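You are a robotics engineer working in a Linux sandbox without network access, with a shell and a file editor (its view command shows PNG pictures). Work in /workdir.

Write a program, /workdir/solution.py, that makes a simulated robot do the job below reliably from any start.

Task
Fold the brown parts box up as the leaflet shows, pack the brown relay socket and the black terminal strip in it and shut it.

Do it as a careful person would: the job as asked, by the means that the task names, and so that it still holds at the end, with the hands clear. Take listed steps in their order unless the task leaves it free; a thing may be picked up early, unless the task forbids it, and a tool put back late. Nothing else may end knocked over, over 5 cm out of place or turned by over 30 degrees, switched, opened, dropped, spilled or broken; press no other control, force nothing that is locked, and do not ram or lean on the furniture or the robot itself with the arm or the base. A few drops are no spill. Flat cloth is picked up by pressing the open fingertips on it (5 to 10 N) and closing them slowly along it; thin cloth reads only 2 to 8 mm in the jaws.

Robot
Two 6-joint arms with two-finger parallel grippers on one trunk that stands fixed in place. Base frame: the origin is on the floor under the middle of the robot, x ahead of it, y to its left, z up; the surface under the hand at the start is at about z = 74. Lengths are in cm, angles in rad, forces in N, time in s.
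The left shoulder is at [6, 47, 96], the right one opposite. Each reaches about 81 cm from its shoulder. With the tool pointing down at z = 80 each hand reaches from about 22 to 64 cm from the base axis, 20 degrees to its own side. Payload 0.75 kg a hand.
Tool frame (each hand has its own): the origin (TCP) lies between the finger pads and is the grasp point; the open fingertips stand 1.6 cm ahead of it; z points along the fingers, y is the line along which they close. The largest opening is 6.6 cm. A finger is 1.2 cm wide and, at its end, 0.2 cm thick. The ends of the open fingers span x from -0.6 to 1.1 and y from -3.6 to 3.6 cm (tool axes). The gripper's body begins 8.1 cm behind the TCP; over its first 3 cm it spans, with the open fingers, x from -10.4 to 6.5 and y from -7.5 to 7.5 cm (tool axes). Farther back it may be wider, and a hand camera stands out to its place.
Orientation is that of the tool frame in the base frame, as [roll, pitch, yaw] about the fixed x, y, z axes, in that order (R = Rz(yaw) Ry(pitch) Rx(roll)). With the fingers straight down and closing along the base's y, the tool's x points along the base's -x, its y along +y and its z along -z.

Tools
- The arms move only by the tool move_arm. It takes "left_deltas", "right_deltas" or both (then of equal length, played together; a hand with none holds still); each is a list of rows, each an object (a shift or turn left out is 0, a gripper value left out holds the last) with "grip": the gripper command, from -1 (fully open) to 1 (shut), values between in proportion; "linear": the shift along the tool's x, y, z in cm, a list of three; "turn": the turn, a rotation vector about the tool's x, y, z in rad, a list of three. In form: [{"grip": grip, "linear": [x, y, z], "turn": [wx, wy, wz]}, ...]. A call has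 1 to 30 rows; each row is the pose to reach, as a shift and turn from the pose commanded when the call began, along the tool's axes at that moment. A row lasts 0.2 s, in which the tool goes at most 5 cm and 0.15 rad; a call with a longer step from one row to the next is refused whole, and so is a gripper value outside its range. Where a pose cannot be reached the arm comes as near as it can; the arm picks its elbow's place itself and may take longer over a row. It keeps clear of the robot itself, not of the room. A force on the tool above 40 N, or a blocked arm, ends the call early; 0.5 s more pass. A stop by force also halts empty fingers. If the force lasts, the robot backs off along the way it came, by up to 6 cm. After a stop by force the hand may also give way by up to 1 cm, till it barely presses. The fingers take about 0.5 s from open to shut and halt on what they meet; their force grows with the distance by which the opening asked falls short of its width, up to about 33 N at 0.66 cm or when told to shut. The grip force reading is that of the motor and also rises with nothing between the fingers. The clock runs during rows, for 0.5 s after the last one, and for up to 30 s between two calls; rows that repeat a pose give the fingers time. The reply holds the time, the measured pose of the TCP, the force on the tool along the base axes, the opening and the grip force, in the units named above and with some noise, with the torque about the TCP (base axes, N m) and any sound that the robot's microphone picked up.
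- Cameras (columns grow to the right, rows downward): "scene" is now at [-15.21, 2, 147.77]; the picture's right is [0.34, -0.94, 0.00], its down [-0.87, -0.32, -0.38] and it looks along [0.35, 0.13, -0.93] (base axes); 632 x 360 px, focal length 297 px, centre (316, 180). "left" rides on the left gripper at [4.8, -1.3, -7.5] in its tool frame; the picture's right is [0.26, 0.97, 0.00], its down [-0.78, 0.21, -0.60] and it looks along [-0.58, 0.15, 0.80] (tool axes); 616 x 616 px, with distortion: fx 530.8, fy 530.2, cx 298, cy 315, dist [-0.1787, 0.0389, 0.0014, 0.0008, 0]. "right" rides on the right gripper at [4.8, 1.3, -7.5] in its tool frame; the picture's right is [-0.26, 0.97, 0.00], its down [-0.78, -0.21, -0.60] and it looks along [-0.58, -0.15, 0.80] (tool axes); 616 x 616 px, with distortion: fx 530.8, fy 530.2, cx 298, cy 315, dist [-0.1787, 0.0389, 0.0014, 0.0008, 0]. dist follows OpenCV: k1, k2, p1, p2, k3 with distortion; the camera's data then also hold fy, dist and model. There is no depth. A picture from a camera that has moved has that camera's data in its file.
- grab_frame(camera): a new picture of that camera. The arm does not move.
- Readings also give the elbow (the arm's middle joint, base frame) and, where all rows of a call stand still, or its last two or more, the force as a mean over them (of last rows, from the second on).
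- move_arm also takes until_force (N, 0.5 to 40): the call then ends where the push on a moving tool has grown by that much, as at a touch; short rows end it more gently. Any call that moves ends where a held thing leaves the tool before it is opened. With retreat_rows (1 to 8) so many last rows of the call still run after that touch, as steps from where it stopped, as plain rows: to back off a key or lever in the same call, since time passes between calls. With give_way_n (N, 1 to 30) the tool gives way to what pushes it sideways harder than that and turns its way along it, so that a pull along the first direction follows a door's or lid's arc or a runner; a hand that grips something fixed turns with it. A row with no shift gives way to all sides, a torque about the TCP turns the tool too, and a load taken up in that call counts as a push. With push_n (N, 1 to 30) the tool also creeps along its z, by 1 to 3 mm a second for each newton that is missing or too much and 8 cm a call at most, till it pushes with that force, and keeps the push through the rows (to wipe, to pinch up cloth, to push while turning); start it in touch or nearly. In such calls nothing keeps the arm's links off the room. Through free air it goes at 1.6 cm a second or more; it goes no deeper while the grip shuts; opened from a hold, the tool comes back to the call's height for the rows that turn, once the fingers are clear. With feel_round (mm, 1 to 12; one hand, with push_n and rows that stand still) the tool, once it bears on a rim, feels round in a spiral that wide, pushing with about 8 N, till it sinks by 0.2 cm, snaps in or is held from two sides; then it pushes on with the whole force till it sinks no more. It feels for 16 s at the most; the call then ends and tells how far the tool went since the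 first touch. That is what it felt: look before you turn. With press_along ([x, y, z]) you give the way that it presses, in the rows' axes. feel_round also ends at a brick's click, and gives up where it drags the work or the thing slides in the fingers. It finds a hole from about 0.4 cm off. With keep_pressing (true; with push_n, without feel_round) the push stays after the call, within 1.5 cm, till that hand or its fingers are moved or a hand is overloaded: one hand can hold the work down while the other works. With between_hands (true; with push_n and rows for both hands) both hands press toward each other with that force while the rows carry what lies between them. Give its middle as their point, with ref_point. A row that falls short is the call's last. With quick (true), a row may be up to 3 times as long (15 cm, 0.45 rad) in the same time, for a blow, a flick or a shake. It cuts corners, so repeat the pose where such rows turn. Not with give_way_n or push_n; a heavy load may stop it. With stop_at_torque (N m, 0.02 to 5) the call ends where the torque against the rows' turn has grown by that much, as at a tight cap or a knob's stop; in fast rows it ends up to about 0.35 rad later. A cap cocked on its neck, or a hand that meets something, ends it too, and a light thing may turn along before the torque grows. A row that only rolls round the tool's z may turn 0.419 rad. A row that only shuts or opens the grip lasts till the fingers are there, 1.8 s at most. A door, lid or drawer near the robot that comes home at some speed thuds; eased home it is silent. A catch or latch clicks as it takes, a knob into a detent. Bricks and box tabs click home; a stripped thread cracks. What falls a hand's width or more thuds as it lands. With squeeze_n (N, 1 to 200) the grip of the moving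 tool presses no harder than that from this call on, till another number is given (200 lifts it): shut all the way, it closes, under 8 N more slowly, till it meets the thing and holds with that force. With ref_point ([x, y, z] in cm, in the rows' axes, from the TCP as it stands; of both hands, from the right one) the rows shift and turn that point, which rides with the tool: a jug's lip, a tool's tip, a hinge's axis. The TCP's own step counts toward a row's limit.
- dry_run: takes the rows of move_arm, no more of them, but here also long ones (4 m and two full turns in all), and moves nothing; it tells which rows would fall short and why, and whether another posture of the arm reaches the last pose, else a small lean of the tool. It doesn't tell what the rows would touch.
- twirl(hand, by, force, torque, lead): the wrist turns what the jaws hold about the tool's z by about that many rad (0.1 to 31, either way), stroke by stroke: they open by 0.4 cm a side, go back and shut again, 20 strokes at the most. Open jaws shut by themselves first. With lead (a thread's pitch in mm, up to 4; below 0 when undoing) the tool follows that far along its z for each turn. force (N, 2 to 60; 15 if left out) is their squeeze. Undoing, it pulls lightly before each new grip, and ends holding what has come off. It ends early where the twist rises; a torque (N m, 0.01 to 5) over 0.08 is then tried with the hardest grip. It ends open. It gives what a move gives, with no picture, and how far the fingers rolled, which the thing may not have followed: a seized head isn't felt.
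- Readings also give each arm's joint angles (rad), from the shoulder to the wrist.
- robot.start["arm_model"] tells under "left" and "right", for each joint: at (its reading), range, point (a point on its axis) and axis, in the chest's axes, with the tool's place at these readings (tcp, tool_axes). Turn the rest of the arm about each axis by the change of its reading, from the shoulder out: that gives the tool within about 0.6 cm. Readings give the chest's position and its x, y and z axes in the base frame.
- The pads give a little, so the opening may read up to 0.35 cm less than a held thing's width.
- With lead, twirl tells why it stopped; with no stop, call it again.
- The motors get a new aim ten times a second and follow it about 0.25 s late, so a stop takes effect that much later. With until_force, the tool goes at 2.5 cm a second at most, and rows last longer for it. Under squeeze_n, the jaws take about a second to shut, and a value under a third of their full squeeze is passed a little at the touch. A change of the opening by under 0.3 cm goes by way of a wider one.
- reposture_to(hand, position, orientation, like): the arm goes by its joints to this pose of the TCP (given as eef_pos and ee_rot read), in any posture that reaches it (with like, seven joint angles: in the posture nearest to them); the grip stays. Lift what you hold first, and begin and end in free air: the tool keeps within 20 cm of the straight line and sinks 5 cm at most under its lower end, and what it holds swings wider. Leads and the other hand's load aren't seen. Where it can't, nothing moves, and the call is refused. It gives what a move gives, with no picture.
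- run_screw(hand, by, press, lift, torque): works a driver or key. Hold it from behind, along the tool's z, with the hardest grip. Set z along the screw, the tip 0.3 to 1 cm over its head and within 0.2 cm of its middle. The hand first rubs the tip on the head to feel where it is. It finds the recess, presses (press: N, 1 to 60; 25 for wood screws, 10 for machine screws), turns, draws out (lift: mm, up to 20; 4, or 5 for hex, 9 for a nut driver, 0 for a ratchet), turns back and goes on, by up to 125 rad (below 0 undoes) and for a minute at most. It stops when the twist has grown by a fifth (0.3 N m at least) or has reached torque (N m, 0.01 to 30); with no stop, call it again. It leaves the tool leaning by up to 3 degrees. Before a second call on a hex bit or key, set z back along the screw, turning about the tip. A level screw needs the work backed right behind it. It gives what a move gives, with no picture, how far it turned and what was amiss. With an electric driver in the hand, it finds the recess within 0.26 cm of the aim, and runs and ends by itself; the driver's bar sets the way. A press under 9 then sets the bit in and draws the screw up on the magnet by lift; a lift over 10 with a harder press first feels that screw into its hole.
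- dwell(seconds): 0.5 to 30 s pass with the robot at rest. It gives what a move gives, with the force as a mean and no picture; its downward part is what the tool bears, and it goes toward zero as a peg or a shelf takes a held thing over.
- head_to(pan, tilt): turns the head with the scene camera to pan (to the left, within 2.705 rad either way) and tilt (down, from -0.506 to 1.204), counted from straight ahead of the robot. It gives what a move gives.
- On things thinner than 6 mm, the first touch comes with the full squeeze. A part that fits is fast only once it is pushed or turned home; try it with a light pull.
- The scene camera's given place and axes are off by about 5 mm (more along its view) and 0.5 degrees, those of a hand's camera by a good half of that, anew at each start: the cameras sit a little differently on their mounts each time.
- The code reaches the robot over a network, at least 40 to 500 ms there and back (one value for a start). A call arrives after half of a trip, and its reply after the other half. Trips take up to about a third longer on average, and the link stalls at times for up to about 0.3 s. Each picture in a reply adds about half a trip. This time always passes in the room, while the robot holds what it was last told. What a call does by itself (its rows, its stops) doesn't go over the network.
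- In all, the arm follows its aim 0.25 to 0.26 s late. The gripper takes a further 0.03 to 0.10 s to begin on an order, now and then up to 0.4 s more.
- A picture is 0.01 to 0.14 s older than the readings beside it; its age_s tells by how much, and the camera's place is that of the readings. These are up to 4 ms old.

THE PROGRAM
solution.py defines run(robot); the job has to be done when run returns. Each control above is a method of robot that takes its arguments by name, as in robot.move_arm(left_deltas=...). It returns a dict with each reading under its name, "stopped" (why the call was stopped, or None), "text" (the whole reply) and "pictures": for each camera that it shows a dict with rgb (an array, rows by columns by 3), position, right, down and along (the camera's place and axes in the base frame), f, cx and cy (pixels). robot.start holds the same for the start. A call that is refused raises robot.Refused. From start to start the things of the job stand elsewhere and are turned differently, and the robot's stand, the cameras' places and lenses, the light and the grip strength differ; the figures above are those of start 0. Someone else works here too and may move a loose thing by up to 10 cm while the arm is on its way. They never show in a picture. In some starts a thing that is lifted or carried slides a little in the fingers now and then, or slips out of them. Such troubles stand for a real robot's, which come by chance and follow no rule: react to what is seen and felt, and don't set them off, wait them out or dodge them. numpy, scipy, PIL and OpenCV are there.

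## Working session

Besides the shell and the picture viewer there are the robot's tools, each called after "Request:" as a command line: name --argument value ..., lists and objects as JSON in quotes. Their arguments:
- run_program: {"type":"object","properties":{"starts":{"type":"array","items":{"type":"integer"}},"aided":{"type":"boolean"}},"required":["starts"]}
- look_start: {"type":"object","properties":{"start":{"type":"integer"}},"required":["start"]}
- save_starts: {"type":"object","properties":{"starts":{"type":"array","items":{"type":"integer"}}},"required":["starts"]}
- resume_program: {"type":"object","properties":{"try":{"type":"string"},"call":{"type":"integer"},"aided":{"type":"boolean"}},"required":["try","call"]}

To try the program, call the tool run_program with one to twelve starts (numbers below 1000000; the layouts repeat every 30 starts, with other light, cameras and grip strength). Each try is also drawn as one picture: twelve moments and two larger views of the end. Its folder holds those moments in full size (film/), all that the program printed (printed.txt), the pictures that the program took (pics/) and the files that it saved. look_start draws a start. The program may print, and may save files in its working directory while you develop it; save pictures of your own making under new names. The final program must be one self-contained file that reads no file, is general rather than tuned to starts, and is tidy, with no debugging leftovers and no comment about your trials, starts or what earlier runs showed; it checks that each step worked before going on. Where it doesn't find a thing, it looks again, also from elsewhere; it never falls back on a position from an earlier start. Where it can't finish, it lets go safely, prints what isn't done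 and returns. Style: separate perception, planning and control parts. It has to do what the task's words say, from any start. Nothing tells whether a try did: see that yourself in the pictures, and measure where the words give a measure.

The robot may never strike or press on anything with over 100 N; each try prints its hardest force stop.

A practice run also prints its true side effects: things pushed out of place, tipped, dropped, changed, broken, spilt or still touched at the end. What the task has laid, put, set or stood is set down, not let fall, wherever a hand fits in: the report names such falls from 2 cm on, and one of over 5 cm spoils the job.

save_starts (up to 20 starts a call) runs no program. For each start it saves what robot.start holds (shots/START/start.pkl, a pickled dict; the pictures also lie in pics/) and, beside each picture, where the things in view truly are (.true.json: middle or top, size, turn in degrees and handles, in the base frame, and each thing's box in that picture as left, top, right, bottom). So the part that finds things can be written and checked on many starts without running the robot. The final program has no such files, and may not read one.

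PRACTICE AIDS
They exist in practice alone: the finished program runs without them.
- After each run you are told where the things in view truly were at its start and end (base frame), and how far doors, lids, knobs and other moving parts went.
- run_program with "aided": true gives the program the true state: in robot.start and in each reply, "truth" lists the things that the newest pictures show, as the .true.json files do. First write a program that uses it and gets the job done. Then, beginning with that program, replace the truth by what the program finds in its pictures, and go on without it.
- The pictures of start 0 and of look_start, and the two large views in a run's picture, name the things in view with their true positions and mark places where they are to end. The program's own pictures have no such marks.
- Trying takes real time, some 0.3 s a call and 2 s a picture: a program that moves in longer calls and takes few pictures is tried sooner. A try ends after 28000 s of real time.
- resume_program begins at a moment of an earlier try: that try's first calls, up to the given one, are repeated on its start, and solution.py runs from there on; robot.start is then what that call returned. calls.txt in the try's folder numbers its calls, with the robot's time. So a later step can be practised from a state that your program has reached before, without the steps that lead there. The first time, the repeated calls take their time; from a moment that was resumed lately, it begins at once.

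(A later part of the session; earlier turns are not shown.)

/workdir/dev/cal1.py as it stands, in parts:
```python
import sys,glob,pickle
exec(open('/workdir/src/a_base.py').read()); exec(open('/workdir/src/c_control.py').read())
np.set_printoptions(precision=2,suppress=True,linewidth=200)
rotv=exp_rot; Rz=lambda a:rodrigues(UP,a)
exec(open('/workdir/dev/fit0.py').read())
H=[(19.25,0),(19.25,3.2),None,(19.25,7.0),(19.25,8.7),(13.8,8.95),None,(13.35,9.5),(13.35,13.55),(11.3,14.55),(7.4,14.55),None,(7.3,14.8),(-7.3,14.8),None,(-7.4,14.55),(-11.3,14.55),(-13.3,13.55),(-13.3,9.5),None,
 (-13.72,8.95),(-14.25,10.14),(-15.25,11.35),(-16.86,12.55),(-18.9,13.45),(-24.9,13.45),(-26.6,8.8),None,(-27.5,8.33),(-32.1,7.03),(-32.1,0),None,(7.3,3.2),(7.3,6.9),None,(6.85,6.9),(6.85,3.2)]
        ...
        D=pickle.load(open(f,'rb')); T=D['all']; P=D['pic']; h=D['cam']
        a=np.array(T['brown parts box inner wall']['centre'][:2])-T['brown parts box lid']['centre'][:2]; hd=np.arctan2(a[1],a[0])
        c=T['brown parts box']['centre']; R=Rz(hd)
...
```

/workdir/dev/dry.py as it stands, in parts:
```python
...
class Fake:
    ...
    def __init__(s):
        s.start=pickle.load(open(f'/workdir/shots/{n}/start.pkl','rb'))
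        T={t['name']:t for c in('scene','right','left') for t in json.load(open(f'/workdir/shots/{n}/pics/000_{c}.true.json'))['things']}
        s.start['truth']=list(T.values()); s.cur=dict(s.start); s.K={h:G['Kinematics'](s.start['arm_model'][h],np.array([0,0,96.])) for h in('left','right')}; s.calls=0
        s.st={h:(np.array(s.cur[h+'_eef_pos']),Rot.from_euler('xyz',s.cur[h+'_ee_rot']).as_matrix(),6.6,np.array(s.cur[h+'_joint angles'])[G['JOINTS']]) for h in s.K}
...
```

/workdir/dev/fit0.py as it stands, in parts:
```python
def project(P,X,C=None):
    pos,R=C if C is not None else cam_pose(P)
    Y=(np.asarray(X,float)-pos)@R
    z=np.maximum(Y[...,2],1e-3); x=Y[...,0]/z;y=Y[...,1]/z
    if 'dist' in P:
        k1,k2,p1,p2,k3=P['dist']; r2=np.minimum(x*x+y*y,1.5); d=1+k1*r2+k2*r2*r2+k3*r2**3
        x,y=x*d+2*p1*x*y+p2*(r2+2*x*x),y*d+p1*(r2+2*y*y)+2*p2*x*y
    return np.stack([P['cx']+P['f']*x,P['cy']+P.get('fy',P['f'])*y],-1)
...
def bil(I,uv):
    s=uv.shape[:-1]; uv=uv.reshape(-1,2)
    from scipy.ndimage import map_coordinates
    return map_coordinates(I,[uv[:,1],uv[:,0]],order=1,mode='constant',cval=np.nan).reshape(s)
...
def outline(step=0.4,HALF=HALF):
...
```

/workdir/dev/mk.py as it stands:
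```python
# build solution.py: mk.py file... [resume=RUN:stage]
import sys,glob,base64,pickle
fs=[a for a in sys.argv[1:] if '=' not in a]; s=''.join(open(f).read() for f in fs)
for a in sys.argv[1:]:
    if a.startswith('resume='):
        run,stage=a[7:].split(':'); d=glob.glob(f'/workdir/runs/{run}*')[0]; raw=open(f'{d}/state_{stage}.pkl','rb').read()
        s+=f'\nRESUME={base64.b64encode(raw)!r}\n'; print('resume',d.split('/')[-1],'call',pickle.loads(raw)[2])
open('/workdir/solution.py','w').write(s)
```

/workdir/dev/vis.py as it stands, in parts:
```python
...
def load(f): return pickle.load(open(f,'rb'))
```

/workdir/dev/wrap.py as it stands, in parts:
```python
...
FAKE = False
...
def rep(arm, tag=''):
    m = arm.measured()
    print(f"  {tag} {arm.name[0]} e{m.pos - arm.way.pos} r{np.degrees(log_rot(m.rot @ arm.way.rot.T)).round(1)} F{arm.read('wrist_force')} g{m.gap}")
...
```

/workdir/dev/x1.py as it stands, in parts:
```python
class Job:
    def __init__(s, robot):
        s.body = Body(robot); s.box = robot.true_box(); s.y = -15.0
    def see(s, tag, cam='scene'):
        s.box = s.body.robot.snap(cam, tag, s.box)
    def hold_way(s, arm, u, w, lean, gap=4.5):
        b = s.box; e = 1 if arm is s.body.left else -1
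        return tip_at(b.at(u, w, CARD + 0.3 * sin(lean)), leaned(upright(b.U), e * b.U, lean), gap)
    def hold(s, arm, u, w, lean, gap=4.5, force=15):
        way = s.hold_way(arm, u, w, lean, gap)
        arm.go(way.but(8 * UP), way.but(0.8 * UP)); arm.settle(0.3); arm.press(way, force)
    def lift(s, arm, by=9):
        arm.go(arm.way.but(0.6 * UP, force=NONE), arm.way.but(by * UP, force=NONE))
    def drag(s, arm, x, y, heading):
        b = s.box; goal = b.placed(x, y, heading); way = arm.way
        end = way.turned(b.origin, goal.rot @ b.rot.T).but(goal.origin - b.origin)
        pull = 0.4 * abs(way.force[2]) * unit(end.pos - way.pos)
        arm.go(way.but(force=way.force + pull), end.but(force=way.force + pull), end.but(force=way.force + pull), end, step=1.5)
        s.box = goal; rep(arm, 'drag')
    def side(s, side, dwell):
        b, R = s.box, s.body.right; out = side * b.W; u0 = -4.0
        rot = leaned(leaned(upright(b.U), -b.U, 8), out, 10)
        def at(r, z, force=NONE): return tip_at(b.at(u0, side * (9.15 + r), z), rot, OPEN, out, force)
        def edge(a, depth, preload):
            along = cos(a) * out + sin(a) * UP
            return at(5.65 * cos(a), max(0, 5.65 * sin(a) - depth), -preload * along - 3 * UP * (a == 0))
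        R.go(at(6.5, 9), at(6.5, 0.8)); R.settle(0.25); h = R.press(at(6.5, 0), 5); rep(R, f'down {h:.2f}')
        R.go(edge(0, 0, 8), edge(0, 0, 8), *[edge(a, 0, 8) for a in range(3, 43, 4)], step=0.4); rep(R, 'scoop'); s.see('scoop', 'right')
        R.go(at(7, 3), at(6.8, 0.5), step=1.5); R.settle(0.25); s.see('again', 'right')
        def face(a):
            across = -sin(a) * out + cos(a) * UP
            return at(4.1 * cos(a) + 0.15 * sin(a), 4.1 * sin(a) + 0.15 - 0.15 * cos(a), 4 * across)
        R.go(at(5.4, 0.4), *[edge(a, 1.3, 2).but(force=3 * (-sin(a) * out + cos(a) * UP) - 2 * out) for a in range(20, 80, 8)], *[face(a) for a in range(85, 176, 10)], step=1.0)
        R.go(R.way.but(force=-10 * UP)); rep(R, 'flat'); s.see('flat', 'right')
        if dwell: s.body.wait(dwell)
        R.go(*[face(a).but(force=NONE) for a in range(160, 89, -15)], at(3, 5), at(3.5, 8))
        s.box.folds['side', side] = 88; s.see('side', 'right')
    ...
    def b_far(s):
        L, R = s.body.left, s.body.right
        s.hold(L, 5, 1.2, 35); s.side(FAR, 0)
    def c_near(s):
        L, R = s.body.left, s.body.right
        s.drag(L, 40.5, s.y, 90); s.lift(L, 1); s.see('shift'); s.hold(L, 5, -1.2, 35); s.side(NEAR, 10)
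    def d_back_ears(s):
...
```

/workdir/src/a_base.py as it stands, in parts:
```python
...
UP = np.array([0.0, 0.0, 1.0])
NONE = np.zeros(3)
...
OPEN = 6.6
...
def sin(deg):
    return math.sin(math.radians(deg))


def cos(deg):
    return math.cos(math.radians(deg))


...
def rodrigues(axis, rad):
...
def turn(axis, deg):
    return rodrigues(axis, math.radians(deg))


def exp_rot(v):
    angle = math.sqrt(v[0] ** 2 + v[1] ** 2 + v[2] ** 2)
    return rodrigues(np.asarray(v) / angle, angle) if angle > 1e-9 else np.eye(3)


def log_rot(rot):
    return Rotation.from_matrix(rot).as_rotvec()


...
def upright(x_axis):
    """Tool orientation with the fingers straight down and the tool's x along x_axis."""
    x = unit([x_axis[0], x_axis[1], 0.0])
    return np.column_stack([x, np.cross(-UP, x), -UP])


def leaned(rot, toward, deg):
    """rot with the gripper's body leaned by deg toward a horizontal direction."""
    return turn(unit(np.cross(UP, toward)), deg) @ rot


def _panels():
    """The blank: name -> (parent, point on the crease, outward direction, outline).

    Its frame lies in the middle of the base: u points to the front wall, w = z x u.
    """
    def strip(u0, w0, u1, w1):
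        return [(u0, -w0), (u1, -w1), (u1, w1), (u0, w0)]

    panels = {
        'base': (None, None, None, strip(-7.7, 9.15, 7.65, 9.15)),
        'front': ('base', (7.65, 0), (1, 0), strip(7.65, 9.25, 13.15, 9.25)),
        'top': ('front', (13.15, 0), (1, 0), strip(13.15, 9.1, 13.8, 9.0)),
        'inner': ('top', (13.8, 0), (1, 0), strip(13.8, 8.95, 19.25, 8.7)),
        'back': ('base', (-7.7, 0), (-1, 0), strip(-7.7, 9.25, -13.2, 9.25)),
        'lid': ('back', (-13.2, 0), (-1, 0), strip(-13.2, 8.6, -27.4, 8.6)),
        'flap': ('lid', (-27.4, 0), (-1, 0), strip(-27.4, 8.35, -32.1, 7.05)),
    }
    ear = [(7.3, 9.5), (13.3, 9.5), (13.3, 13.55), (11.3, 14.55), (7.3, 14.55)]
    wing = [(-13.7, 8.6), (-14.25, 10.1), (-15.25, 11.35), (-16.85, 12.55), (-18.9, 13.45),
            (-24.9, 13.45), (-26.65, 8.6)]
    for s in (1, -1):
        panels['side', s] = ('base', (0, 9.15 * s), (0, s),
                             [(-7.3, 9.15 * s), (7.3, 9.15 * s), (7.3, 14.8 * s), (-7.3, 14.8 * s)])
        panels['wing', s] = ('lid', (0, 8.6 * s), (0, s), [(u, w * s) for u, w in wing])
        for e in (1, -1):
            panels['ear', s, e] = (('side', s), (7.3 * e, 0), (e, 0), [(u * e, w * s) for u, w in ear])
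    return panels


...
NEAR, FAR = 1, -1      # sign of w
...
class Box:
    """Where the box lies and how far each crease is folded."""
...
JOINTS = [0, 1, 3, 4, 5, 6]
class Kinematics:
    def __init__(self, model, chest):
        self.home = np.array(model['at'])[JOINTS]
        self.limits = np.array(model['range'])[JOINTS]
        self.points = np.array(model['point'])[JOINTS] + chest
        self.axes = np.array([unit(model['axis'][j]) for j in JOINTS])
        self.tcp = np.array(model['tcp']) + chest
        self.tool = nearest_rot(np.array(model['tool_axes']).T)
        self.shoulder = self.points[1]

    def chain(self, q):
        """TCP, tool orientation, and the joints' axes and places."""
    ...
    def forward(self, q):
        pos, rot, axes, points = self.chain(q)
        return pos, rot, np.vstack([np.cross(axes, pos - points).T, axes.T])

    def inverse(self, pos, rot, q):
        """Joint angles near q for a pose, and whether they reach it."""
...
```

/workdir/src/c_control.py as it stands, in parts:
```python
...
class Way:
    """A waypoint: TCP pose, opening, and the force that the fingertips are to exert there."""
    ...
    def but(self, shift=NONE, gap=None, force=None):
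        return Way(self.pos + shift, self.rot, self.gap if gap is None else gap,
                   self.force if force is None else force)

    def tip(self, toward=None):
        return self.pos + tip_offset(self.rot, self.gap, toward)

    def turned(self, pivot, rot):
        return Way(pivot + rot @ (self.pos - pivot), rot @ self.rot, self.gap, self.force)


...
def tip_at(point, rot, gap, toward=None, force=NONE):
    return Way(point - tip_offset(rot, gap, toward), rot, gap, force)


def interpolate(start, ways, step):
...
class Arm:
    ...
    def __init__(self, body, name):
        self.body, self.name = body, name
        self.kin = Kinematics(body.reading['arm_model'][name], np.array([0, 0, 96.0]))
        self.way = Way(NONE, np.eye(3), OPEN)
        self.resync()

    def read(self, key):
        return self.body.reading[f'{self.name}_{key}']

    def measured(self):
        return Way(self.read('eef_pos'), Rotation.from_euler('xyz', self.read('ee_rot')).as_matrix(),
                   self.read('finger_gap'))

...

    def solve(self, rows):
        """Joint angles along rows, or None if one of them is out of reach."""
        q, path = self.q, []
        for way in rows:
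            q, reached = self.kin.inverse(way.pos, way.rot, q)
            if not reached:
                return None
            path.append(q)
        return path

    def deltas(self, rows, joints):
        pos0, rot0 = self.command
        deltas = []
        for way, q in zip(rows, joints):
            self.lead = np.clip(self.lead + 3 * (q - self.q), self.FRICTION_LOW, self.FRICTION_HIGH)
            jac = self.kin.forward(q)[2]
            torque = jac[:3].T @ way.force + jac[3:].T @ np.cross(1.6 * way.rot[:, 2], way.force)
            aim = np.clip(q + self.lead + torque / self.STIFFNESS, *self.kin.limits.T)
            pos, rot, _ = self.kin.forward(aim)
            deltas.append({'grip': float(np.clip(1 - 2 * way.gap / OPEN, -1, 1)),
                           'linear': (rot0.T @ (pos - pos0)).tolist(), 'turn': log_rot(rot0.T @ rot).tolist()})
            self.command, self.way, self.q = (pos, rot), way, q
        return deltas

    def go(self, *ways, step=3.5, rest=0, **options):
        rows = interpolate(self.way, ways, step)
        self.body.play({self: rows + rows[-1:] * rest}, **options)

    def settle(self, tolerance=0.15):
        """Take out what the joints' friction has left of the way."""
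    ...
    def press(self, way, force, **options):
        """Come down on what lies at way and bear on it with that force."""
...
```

View /workdir/tmp/s.png

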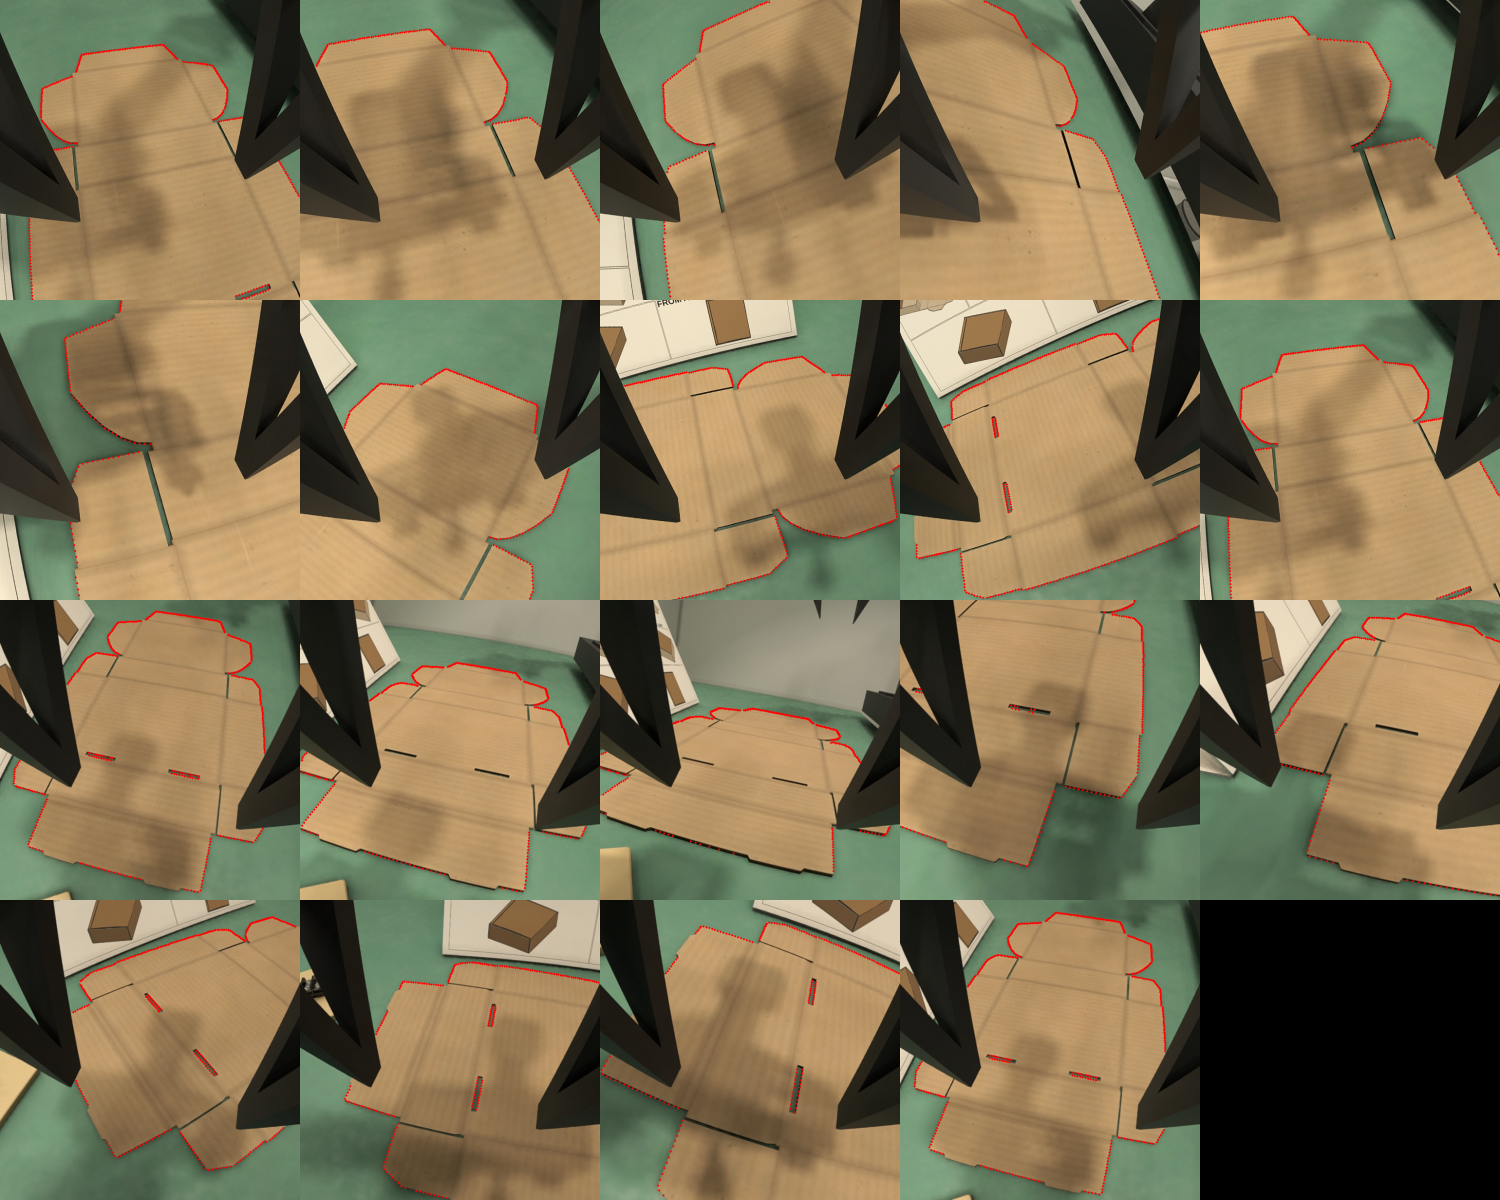

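```bash
cd /workdir; cat > dev/cal2.py <<'E'
import sys,glob,pickle
exec(open('/workdir/src/a_base.py').read())
np.set_printoptions(precision=2,suppress=True,linewidth=200)
out=pickle.load(open('/workdir/tmp/cal.pkl','rb'))
for d,V in out.items():
    st=pickle.load(open(f"/workdir/shots/{d.split('start')[1]}/start.pkl",'rb'))
    for h in('right','left'):
        K=Kinematics(st['arm_model'][h],np.array([0,0,96.])); O=[]
        for hh,rd,P,C,C0,n in V:
            if hh!=h: continue
            p=np.array(rd[h+'_eef_pos']);R=Rotation.from_euler('xyz',rd[h+'_ee_rot']).as_matrix()
            q=K.inverse(p,R,np.array(rd[h+'_joint angles'])[JOINTS])[0]; O.append((q,p,R,C,C0,n))
        def res(x,pr=True):
            r=[]
            for q,p,R,C,C0,n in O:
                p1,R1,_=K.forward(q+np.radians(x[:6])); cp=p1+R1@(R.T@(C0[0]-p)+x[6:9]); cR=R1@exp_rot(np.radians(x[9:12]))@R.T@C0[1]
                dR=C[1]@cR.T; f=cp+cR[:,2]*(cp[2]-74.3)/-cR[2,2]
                r.append(np.r_[(C[0]+dR@(f-cp)-f)/0.1,np.degrees(log_rot(dR))/0.3])
            return np.r_[np.ravel(r),x[:6]/3,x[6:9]/0.25,x[9:12]/0.3] if pr else np.array(r)*[.1,.1,.1,.3,.3,.3]
        x=least_squares(res,np.zeros(12),loss='soft_l1').x; r=res(x,False)
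        print(d[-7:],h,'off',x[:6],'cam',x[6:],'\n   rms',np.sqrt((r**2).mean(0)),'max',np.abs(r).max(0))
        if '24' in d[-3:]: print(r.T)
        print('   cam in tool',O[0][2].T@(O[0][4][0]-O[0][1]),O[0][2].T@O[0][4][1][:,2])
E
python3 dev/cal2.py
```

```text
start24 right off [ 0.45 -1.45  1.97  1.44 -2.83  1.51] cam [0.01 0.19 0.31 0.   0.   0.  ] 
   rms [0.16 0.22 0.21 0.49 0.44 0.4 ] max [0.28 0.45 0.42 0.71 0.76 1.03]
[[-0.07 -0.12  0.26 -0.12 -0.28  0.14 -0.14 -0.16 -0.05  0.1 ]
 [-0.22  0.13 -0.3  -0.22  0.07 -0.45  0.28  0.08 -0.04  0.01]
 [-0.02  0.06 -0.25 -0.16 -0.24 -0.42  0.25  0.08  0.12  0.16]
 [ 0.23 -0.02 -0.71  0.68 -0.64 -0.65  0.19  0.38  0.02  0.61]
 [ 0.27 -0.37  0.61 -0.36 -0.53  0.05 -0.13 -0.76 -0.59 -0.04]
 [-0.05 -0.   -1.03  0.13  0.29 -0.62  0.06  0.02 -0.17 -0.05]]
   cam in tool [ 4.67  1.31 -7.43] [-0.58 -0.15  0.8 ]
start24 left off [ 1.04 -0.44  0.64 -1.17 -2.14  2.  ] cam [ 0.2  -0.08  0.01  0.    0.    0.  ] 
   rms [0.05 0.11 0.12 0.17 0.39 0.12] max [0.09 0.24 0.25 0.31 0.8  0.25]
[[-0.02  0.01 -0.04 -0.09  0.07 -0.03 -0.06  0.   -0.  ]
 [-0.    0.02  0.05 -0.2   0.24 -0.1   0.08  0.01  0.01]
 [ 0.04  0.1   0.17 -0.05 -0.03 -0.04 -0.15 -0.25  0.06]
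 [ 0.15  0.13 -0.17  0.14  0.16 -0.01 -0.31 -0.14  0.16]
 [ 0.01 -0.18 -0.38  0.07  0.19 -0.41 -0.56 -0.8  -0.02]
 [ 0.09 -0.09 -0.14  0.1   0.07  0.25 -0.04 -0.02  0.11]]
   cam in tool [ 4.82 -1.29 -7.4 ] [-0.58  0.15  0.8 ]
start27 right off [ 0.61 -0.37  0.38 -0.83 -0.56  0.31] cam [0.02 0.14 0.18 0.   0.   0.  ] 
   rms [0.13 0.13 0.18 0.41 0.5  0.36] max [0.3  0.27 0.4  0.84 0.88 0.81]
   cam in tool [ 4.78  1.41 -7.44] [-0.58 -0.15  0.8 ]
start27 left off [-0.93 -0.33  0.75  1.93 -0.25  4.01] cam [-0.01  0.03 -0.33  0.    0.    0.  ] 
   rms [0.06 0.04 0.11 0.12 0.25 0.17] max [0.15 0.11 0.2  0.19 0.44 0.44]
   cam in tool [ 4.74 -1.25 -7.42] [-0.58  0.16  0.8 ]
_start9 right off [-0.99 -0.39  0.2   2.12  0.61 -2.25] cam [-0.06  0.3   0.27  0.    0.    0.  ] 
   rms [0.15 0.11 0.2  0.35 0.4  0.38] max [0.33 0.18 0.43 0.72 0.67 0.76]
   cam in tool [ 4.86  1.22 -7.38] [-0.58 -0.16  0.8 ]
_start9 left off [-0.8  -0.26  0.24  1.85  0.6  -2.87] cam [-0.22  0.08 -0.28  0.    0.    0.  ] 
   rms [0.04 0.05 0.1  0.11 0.49 0.07] max [0.1  0.09 0.19 0.2  0.94 0.12]
   cam in tool [ 4.8  -1.21 -7.43] [-0.58  0.15  0.8 ]
```

```bash
cd /workdir; sed -i 's/if angle > 1e-9 else/if angle > 1e-14 else/' src/a_base.py; cat > dev/cal3.py <<'E'
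import sys,glob,pickle
exec(open('/workdir/src/a_base.py').read())
np.set_printoptions(precision=2,suppress=True,linewidth=200)
rotv=exp_rot; Rz=lambda a:rodrigues(UP,a)
exec(open('/workdir/dev/fit0.py').read())
exec(open('/workdir/dev/cal1.py').read().split('out={}')[0].split('exec(open(\'/workdir/dev/fit0.py\').read())')[1])
out=pickle.load(open('/workdir/tmp/cal.pkl','rb'))
X,N,S=outline(0.5,H)
def edges(P,C,c,R):
    rgb=cv2.GaussianBlur(P['rgb'].astype(np.float32),(0,0),0.7); F=rgb[...,0]-rgb[...,1]; Ch=F/(rgb[...,0]+rgb[...,1]+10); V=rgb.max(2)
    X3=np.c_[X,np.zeros(len(X))]@R.T+[c[0],c[1],74.3]; N3=np.c_[N,np.zeros(len(N))]@R.T
    face=((C[0]-X3)*N3).sum(1)>0; Y=X3.copy(); Y[:,2]-=0.3*face
    uv=project(P,Y,C); t=project(P,Y+0.05*np.cross([0,0,1],N3),C)-uv; t/=np.linalg.norm(t,axis=1)[:,None]+1e-9
    n=np.c_[t[:,1],-t[:,0]]; n*=np.sign(((project(P,Y+0.05*N3,C)-uv)*n).sum(1))[:,None]
    s=np.arange(-7,7.1,0.5); pts=uv[:,None]+s[None,:,None]*n[:,None]; f=bil(F,pts); ch=bil(Ch,pts)
    a,b=f[:,:4].mean(1),f[:,-4:].mean(1); ok=np.isfinite(f).all(1)&(ch[:,-4:].mean(1)<-0.07)&(a>0)&(bil(V,uv-12*n)>55)
    a=np.where(face,np.minimum(a,f[:,8:12].mean(1)).clip(0),a)
    d=s[0]-.25+0.5*np.clip((f-b[:,None])/(a-b+1e-6)[:,None],0,1).sum(1); ok&=(np.abs(d)<3.5)&(S<len(H)-6)
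    return np.flatnonzero(ok),face[ok],(uv+d[:,None]*n)[ok],n[ok]
OB=[];ST=[]
for si,(d,V) in enumerate(out.items()):
    st=pickle.load(open(f"/workdir/shots/{d.split('start')[1]}/start.pkl",'rb')); T=pickle.load(open(d+'/p020.pkl','rb'))['all']
    a=np.array(T['brown parts box inner wall']['centre'][:2])-T['brown parts box lid']['centre'][:2]; hd=np.arctan2(a[1],a[0]); c=T['brown parts box']['centre']; ST.append((c,hd))
    for h,rd,P,C,C0,n in V:
        K=Kinematics(st['arm_model'][h],np.array([0,0,96.])); p=np.array(rd[h+'_eef_pos']);R=Rotation.from_euler('xyz',rd[h+'_ee_rot']).as_matrix()
        q=K.inverse(p,R,np.array(rd[h+'_joint angles'])[JOINTS])[0]; _,_,ax,pt=K.chain(q)
        # gravity torque (N m): forearm 0.9 kg mid, hand 0.9 kg, upper arm 0.8
        ms=[((pt[1]+pt[2])/2,.8,1),((pt[2]+pt[4])/2,.9,2),((pt[4]*.6+p*.4),.9,5)]
        tau=np.array([sum(m*9.8*np.cross((x-pt[j])/100,-UP)@ax[j] for x,m,k in ms if k>=j) for j in range(6)])
        OB.append(dict(s=si,a=2*si+(h=='left'),K=K,q=q,tau=tau,P=P,cp=R.T@(C0[0]-p),cR=R.T@C0[1],e=edges(P,C,c,Rz(hd)),p=p,R=R))
segs=sorted(set(S[S<len(H)-6])); NS=len(H)
def unpack(x): return x[:78].reshape(6,13),x[78:84],x[84:84+2*NS].reshape(NS,2),x[84+2*NS:]
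tt=np.zeros(len(X))
for k in segs: m=S==k; a=np.array(H[k]); b=np.array(H[k+1]); tt[m]=((np.c_[X[m,0],np.abs(X[m,1])]-a)@(b-a))/((b-a)@(b-a))
def cam(o,A,sag):
    x=A[o['a']]; p1,R1,_=o['K'].forward(o['q']+np.radians(x[:6]+sag*o['tau']))
    return p1+R1@(o['cp']+x[6:9]),R1@exp_rot(np.radians(x[9:12]))@o['cR']
def res(x,parts=False):
    A,sag,dl,bx=unpack(x); r=[]; XX=X+N*(dl[S,0]+dl[S,1]*(2*tt-1))[:,None]
    for o in OB:
        c,hd=ST[o['s']]; i,face,tg,n=o['e']; b=bx[3*o['s']:3*o['s']+3]
        Y=np.c_[XX[i],-0.3*face]@Rz(hd+np.radians(b[2])).T+[c[0]+b[0],c[1]+b[1],74.3]
        k=1+A[o['a'],12]/100; P=dict(o['P'],f=o['P']['f']*k,fy=o['P']['fy']*k)
        r.append(((project(P,Y,cam(o,A,sag))-tg)*n).sum(1))
    if parts: return r
    w=8
    return np.r_[np.concatenate(r),w*(A/([3]*6+[.25]*3+[.3]*3+[.3])).ravel(),w*sag/SAG,w*dl.ravel()/0.15,w*bx/np.tile([.04,.04,.15],3)]
for SAG in(1e-4,2):
    x=np.zeros(84+2*NS+9); x=least_squares(res,x,loss='linear',max_nfev=6).x; x=least_squares(lambda x:(lambda r:np.r_[np.tanh(r[:-len(x)]/6)*6,r[-len(x):]])(res(x)),x,max_nfev=8).x
    A,sag,dl,bx=unpack(x); print(A,'\nsag',sag,'bx',bx); r=res(x,True); print(np.array([np.sqrt((v**2).mean()) for v in r]).round(1))
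for k in segs: print(H[k],H[k+1],dl[k],end='; ')
print(np.array([o['tau'] for o in OB[:19]]).T)
E
time python3 dev/cal3.py
```

```text
[[ 0.05 -0.63  1.25  1.79 -2.65  0.97  0.17  0.02 -0.07 -0.27 -0.15  0.   -0.05]
 [ 0.99  0.07  0.02 -1.12 -1.82  2.11  0.21 -0.13 -0.07 -0.07 -0.08 -0.01 -0.01]
 [ 0.51  0.07  0.09 -0.69 -0.6   0.01  0.07  0.03  0.03 -0.1  -0.25 -0.   -0.02]
 [-0.98 -0.38  0.68  2.07 -0.2   4.05 -0.06  0.04 -0.15  0.05  0.03 -0.04 -0.02]
 [-0.91  0.14 -0.35  2.06  0.88 -1.95 -0.08  0.24  0.03 -0.05  0.16 -0.05  0.07]
 [-0.74 -0.26  0.21  1.8   0.63 -2.87 -0.16  0.14 -0.1   0.03 -0.3   0.02  0.  ]] 
sag [ 0.  0.  0. -0.  0. -0.] bx [ 0.08 -0.01  0.17  0.02 -0.01  0.21 -0.03  0.   -0.06]
[2.1 0.4 1.4 1.2 1.9 2.3 0.9 1.  0.8 1.  0.5 0.7 1.  1.8 2.8 1.  0.9 1.3 0.4 0.5 0.3 0.4 1.  0.5 0.5 0.4 0.5 0.5 0.3 0.4 0.4 0.6 0.4 0.4 0.3 0.2 0.3 0.3 0.2 0.2 0.4 0.4 0.8 0.8 0.4 0.3 0.5 0.3 0.3
 0.4 0.5 0.7 0.4 0.3 0.3 0.5 0.3]
[[ 0.01 -0.9   1.25  1.82 -2.56  0.93  0.17  0.01 -0.02 -0.3  -0.12  0.01 -0.03]
 [ 0.97 -0.18  0.11 -1.12 -1.85  2.1   0.22 -0.12 -0.05 -0.04 -0.09 -0.01  0.01]
 [ 0.49 -0.16  0.1  -0.69 -0.53 -0.01  0.07  0.02  0.06 -0.12 -0.21 -0.   -0.01]
 [-0.98 -0.69  0.82  2.07 -0.25  4.06 -0.07  0.05 -0.11  0.08  0.04 -0.04 -0.  ]
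 [-0.95 -0.1  -0.36  2.07  0.98 -1.99 -0.08  0.22  0.07 -0.08  0.2  -0.05  0.08]
 [-0.74 -0.56  0.35  1.8   0.57 -2.85 -0.17  0.15 -0.07  0.06 -0.29  0.01  0.01]] 
sag [-0.    0.02 -0.    0.21  0.15 -0.  ] bx [ 0.08 -0.01  0.17  0.01 -0.01  0.22 -0.04  0.   -0.05]
[2.  0.4 1.2 1.1 1.9 2.3 0.9 0.9 0.8 1.1 0.4 0.7 0.8 1.9 2.4 0.9 0.9 1.1 0.4 0.5 0.3 0.3 0.9 0.5 0.5 0.3 0.5 0.4 0.3 0.4 0.4 0.6 0.4 0.4 0.2 0.2 0.4 0.4 0.2 0.2 0.5 0.5 0.9 0.9 0.5 0.3 0.5 0.4 0.3
 0.4 0.7 0.6 0.7 0.4 0.4 0.6 0.3]
(19.25, 0) (19.25, 3.2) [-0.  0.]; (19.25, 7.0) (19.25, 8.7) [-0. -0.]; (19.25, 8.7) (13.8, 8.95) [-0.08  0.02]; (13.35, 9.5) (13.35, 13.55) [0.04 0.  ]; (13.35, 13.55) (11.3, 14.55) [-0.02  0.01]; (11.3, 14.55) (7.4, 14.55) [-0.06  0.01]; (7.3, 14.8) (-7.3, 14.8) [-0.13 -0.01]; (-7.4, 14.55) (-11.3, 14.55) [-0.07  0.01]; (-11.3, 14.55) (-13.3, 13.55) [-0.07 -0.  ]; (-13.3, 13.55) (-13.3, 9.5) [-0.01 -0.01]; (-13.72, 8.95) (-14.25, 10.14) [-0.04  0.04]; (-14.25, 10.14) (-15.25, 11.35) [-0.04 -0.01]; (-15.25, 11.35) (-16.86, 12.55) [-0.09 -0.02]; (-16.86, 12.55) (-18.9, 13.45) [-0.09  0.04]; (-18.9, 13.45) (-24.9, 13.45) [-0.03 -0.  ]; (-24.9, 13.45) (-26.6, 8.8) [0.09 0.04]; (-27.5, 8.33) (-32.1, 7.03) [-0.02  0.06]; (-32.1, 7.03) (-32.1, 0) [ 0.05 -0.  ]; [[ 0.    0.    0.    0.    0.    0.    0.    0.    0.    0.    0.    0.    0.    0.    0.    0.    0.    0.    0.  ]
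 [ 9.92  8.46  8.54  9.91  7.17  9.24  6.6   5.83  6.76  9.97  7.29  6.31  5.87  7.12  8.47  6.92  8.38  7.53  7.3 ]
 [ 3.94  3.67  3.68  3.55  3.01  3.7   3.61  3.52  3.72  3.94  3.74  3.23  2.53  3.17  3.49  3.56  3.76  3.3   3.75]
 [-0.    0.    0.16 -0.25 -0.   -0.08 -0.    0.   -0.09  0.    0.   -0.14 -0.19  0.   -0.08  0.    0.01 -0.07  0.  ]
 [-0.   -0.    0.12 -0.31  0.    0.05  0.    0.01  0.14 -0.   -0.    0.1  -0.15 -0.    0.06 -0.   -0.01  0.14 -0.01]
 [ 0.    0.   -0.    0.   -0.   -0.   -0.   -0.   -0.   -0.   -0.   -0.   -0.   -0.    0.   -0.   -0.    0.   -0.  ]]
real	2m48.058s
user	2m44.593s
sys	0m0.921s
```

```bash
cd /workdir
python3 - <<'E'
s=open('src/a_base.py').read()
s=s.replace("""    def __init__(self, model, chest):
        self.home = np.array(model['at'])[JOINTS]
""","""    \"\"\"An arm's chain, in terms of its joint readings; offsets say how far the true angles differ.\"\"\"

    def __init__(self, model, offsets=0.0):
        chest = np.array([0, 0, 96.0])
        self.model = model
        self.home = np.array(model['at'])[JOINTS] - offsets
""")
s=s.replace("14.8 * s","14.68 * s").replace("(13.3, 9.5), (13.3, 13.55), (11.3, 14.55), (7.3, 14.55)","(13.33, 9.5), (13.33, 13.5), (11.3, 14.48), (7.3, 14.48)")
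s=s.replace("strip(13.8, 8.95, 19.25, 8.7)","strip(13.8, 8.88, 19.25, 8.62)").replace("strip(-27.4, 8.35, -32.1, 7.05)","strip(-27.4, 8.3, -32.15, 7.05)")
s=s.replace("""[(-13.7, 8.6), (-14.25, 10.1), (-15.25, 11.35), (-16.85, 12.55), (-18.9, 13.45),
            (-24.9, 13.45), (-26.65, 8.6)]""","""[(-13.68, 8.6), (-14.27, 10.12), (-15.3, 11.3), (-16.9, 12.46), (-18.92, 13.41),
            (-24.95, 13.42), (-26.8, 8.6)]""")
open('src/a_base.py','w').write(s)
s=open('src/c_control.py').read()
s=s.replace("""        self.kin = Kinematics(body.reading['arm_model'][name], np.array([0, 0, 96.0]))
""","""        self.nominal = self.kin = Kinematics(body.reading['arm_model'][name])
""")
a=s.index("    def measured(self):"); b=s.index("    def solve(self, rows):")
s=s[:a]+'''    def read_pose(self):
        return np.array(self.read('eef_pos')), Rotation.from_euler('xyz', self.read('ee_rot')).as_matrix()

    def measured_joints(self):
        return self.nominal.inverse(*self.read_pose(), np.array(self.read('joint angles'))[JOINTS])[0]

    def measured(self):
        return Way(*self.kin.forward(self.measured_joints())[:2], self.read('finger_gap'))

    def resync(self):
        self.way = self.measured().but(gap=self.way.gap)
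        self.command = self.read_pose()
        self.q = self.measured_joints()
        self.lead = np.zeros(6)

    def calibrate(self, offsets):
        self.kin = Kinematics(self.nominal.model, offsets)
        self.way = Way(*self.kin.forward(self.q)[:2], self.way.gap, self.way.force)

'''+s[b:]
s=s.replace("pos, rot, _ = self.kin.forward(aim)","pos, rot, _ = self.nominal.forward(aim)")
open('src/c_control.py','w').write(s)
s=open('dev/dry.py').read()
s=s.replace("G['Kinematics'](s.start['arm_model'][h],np.array([0,0,96.]))","G['Kinematics'](s.start['arm_model'][h])")
open('dev/dry.py','w').write(s)
s=open('dev/x1.py').read()
s=s.replace("s.y = -15.0\n","""s.y = -15.0
        if not FAKE:
            s.body.right.calibrate(np.radians([0.05,-0.63,1.25,1.79,-2.65,0.97])); s.body.left.calibrate(np.radians([0.99,0.07,0.02,-1.12,-1.82,2.11]))
""")
a=s.index("    def side(s, side, dwell):"); b=s.index("        def face(a):")
s=s[:a]+'''    def pick(s, arm, crease, out, length, rot, angle=45):
        rot = leaned(rot, out, 3.2); axis = np.cross(out, UP)
        down = tip_at(crease + (length + 0.6) * out, rot, OPEN, out)
        arm.go(down.but(8 * UP), down.but(0.8 * UP)); arm.settle(); h = arm.press(down.but(0.1 * UP), 16); rep(arm, f'down {h:.2f}')
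        arm.go(arm.way.but(gap=length - 0.65), squeeze_n=14); rep(arm, 'squeeze')
        pivot = arm.measured().tip(-out); way = arm.way.but(force=-12 * UP)
        arm.go(*[way.turned(pivot, turn(axis, a)) for a in np.linspace(0, angle, 9)[1:]], step=1); rep(arm, 'up'); s.see('picked', arm.name)
        arm.go(arm.way.but(0.5 * UP, force=NONE), arm.way.but(1.5 * UP, OPEN, NONE), squeeze_n=200, rest=1)
    def side(s, side, dwell):
        L, R = s.body.left, s.body.right; b = s.box; out = side * b.W; u0 = -4.0
        s.pick(R, b.at(u0, side * 9.15, 0), out, 5.53, upright(b.U))
        rot = leaned(leaned(upright(b.U), -b.U, 8), out, 6)
        def at(r, z, force=NONE): return tip_at(b.at(u0, side * (9.15 + r), z), rot, OPEN, out, force)
        def edge(a, depth): return at(5.55 * cos(a), max(0, 5.55 * sin(a) - depth), 3 * (-sin(a) * out + cos(a) * UP) - 2 * out)
        R.go(at(6.7, 5)); s.box.folds['side', side] = 16; s.see('again', 'right'); b = s.box
        s.hold(L, 5, -1.2 * side, 35); R.go(at(6.5, 0.45), step=1.5); R.settle(0.2)
'''+s[b:]
s=s.replace("edge(a, 1.3, 2).but(force=3 * (-sin(a) * out + cos(a) * UP) - 2 * out) for a","edge(a, 1.3) for a")
s=s.replace("s.hold(L, 5, 1.2, 35); s.side(FAR, 0)","L.go(s.hold_way(L, 7, 1.2, 35).but(8 * UP)); s.side(FAR, 0)")
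s=s.replace("s.lift(L, 1); s.see('shift'); s.hold(L, 5, -1.2, 35); s.side(NEAR, 10)","s.lift(L, 8); s.see('shift'); s.side(NEAR, 10)")
s=s.replace("end.but(force=way.force + pull), end.but(force=way.force + pull), end,","end.but(force=way.force + pull), end.but(force=way.force + pull), end.but(force=way.force + pull), end,").replace("pull = 0.4 *","pull = 0.55 *")
open('dev/x1.py','w').write(s)
E
python3 dev/mk.py src/a_base.py src/c_control.py dev/wrap.py dev/x1.py; python3 dev/dry.py 24
```

```text
== a_place call 0 t0
== b_far call 8 t15
Traceback (most recent call last):
  File "/workdir/dev/dry.py", line 70, in <module>
  File "<string>", line 511, in run
  File "<string>", line 488, in b_far
  File "<string>", line 454, in side
  File "<string>", line 450, in pick
  File "<string>", line 302, in go
  File "<string>", line 337, in play
sol.Trouble: the right hand cannot reach
```

```bash
cd /workdir; cat > dev/t1.py <<'E'
import pickle
exec(open('/workdir/src/a_base.py').read()); exec(open('/workdir/src/c_control.py').read())
np.set_printoptions(precision=2,suppress=True,linewidth=200)
st=pickle.load(open('/workdir/shots/24/start.pkl','rb'))
K={h:Kinematics(st['arm_model'][h]) for h in('left','right')}
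def path(h,ways):
    k=K[h]; q=k.home.copy(); w0=Way(*k.forward(q)[:2],6.6)
    for w in interpolate(w0,[ways[0].but(10*UP),ways[0]],3): q,ok=k.inverse(w.pos,w.rot,q)
    out=[]
    for w in ways: q,ok=k.inverse(w.pos,w.rot,q); out.append(np.r_[np.degrees(q).round(),ok])
    return np.array(out,int)
def pick(b,u,w,out,l,x,ang=50):
    rot=upright(x); d=tip_at(b.at(u,w,0)+(l+.6)*out,rot,6.6,out); pv=d.tip(-out)
    return [d.turned(pv,turn(np.cross(out,UP),a)) for a in np.linspace(0,ang,11)]
if __name__=='__main__':
  for y in(-15,-21):
    b=Box(34.5,y,90); n=Box(39,y,90)
    for name,ws in(('far',pick(b,-4,-9.15,-b.W,5.5,b.U)),('far flip',pick(b,-4,-9.15,-b.W,5.5,-b.U)),('near',pick(n,-4,9.15,b.W,5.5,b.U)),('farwing',pick(b,-22,-8.6,-b.W,4.8,b.U)),('farwing flip',pick(b,-22,-8.6,-b.W,4.8,-b.U)),('nearwing',pick(n,-22,8.6,b.W,4.8,b.U)),('flap',pick(b,-27.4,0,-b.U,4.8,b.W))):
        print(y,name,*path('right',ws)[[0,4,7,8,9,10]])
E
python3 dev/t1.py
```

```text
-15 far [ 34  44  83   0  53 124   1] [ 40  35 101 -25  31 151   1] [ 45  33 111 -69  26 175   0] [ 47  33 113 -83  28 175   0] [ 49  34 116 -95  32 175   0] [  51   35  118 -103   37  175    0]
-15 far flip [ 35  44  82   0  54 -55   1] [ 41  36 100 -25  32 -29   1] [ 46  34 110 -68  26  16   1] [ 48  34 112 -82  29  31   1] [ 49  34 115 -94  33  44   1] [  51   36  117 -102   38   53    1]
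-15 near [ 53  25 121   0  34 143   1] [ 44  31 109  17  55 123   1] [ 39  39  98  22  73 117   1] [ 38  42  94  24  78 116   1] [ 37  45  90  25  84 115   1] [ 36  48  86  27  89 114   1]
-15 farwing [ 14  32 108   0  41 104   1] [ 17  24 125 -26  13 131   1] [  20   22  136 -134   16  175    0] [  22   23  139 -144   24  175    0] [  23   25  142 -149   33  175    0] [  24   27  144 -152   42  175    0]
-15 farwing flip [ 15  32 107   0  41 -75   1] [ 18  24 125 -27  14 -47   1] [  21   23  136 -132   16   61    1] [  23   23  139 -143   24   73    1] [  24   25  141 -148   33   80    1] [  26   27  144 -150   42   84    1]
-15 nearwing [ 24  15 144   0  21 113   1] [ 18  22 129   8  49 102   1] [ 15  31 117  10  67  99   1] [ 15  34 113  10  73  98   1] [ 14  37 109  10  79  98   1] [ 14  40 105  11  84  98   1]
-15 flap [  5  19 134   0  27   5   1] [ 19  21 131 -31  39  45   1] [ 28  27 126 -39  53  59   1] [ 31  29 124 -41  58  62   1] [ 33  32 122 -42  63  65   1] [ 35  35 119 -43  68  67   1]
-21 far [ 28  39  93   0  48 118   1] [ 33  31 110 -27  25 147   1] [ 38  29 120 -85  21 175   0] [  40   29  123 -101   25  175    0] [  42   30  126 -112   30  175    0] [  44   32  128 -119   37  175    0]
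-21 far flip [ 29  39  92   0  49 -61   1] [ 34  31 109 -27  25 -33   1] [ 39  29 120 -83  21  26   1] [ 41  30 122 -99  25  44   1] [  43   30  125 -110   31   56    1] [  44   32  127 -117   37   65    1]
-21 near [ 46  20 131   0  28 136   1] [ 37  27 118  15  52 116   1] [ 33  35 107  19  69 111   1] [ 31  38 104  20  75 110   1] [ 30  41 100  21  81 109   1] [ 29  44  96  22  86 108   1]
-21 farwing [  5  31 110   0  39  95   1] [  7  22 128 -13  10 109   1] [   8   21  139 -162   15  175    0] [   9   22  142 -166   24  175    0] [   9   24  145 -168   34  175    0] [  10   26  148 -169   44  175    0]
-21 farwing flip [  6  31 110   0  39 -84   1] [  8  23 128 -15  10 -68   1] [   9   21  139 -160   16   78    1] [  10   22  142 -165   25   84    1] [  11   24  145 -167   34   86    1] [  11   26  147 -168   44   88    1]
-21 nearwing [  9  13 147   0  19  99   1] [  7  21 132   3  48  94   1] [  6  29 119   4  66  93   1] [  6  33 115   4  72  93   1] [  6  36 111   4  78  93   1] [  5  39 107   4  83  93   1]
-21 flap [ -7  19 134   0  27  -7   1] [  8  20 134 -36  35  39   1] [ 18  24 131 -47  48  58   1] [ 21  27 130 -49  53  62   1] [ 24  29 128 -50  57  65   1] [ 26  32 126 -51  62  68   1]
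```

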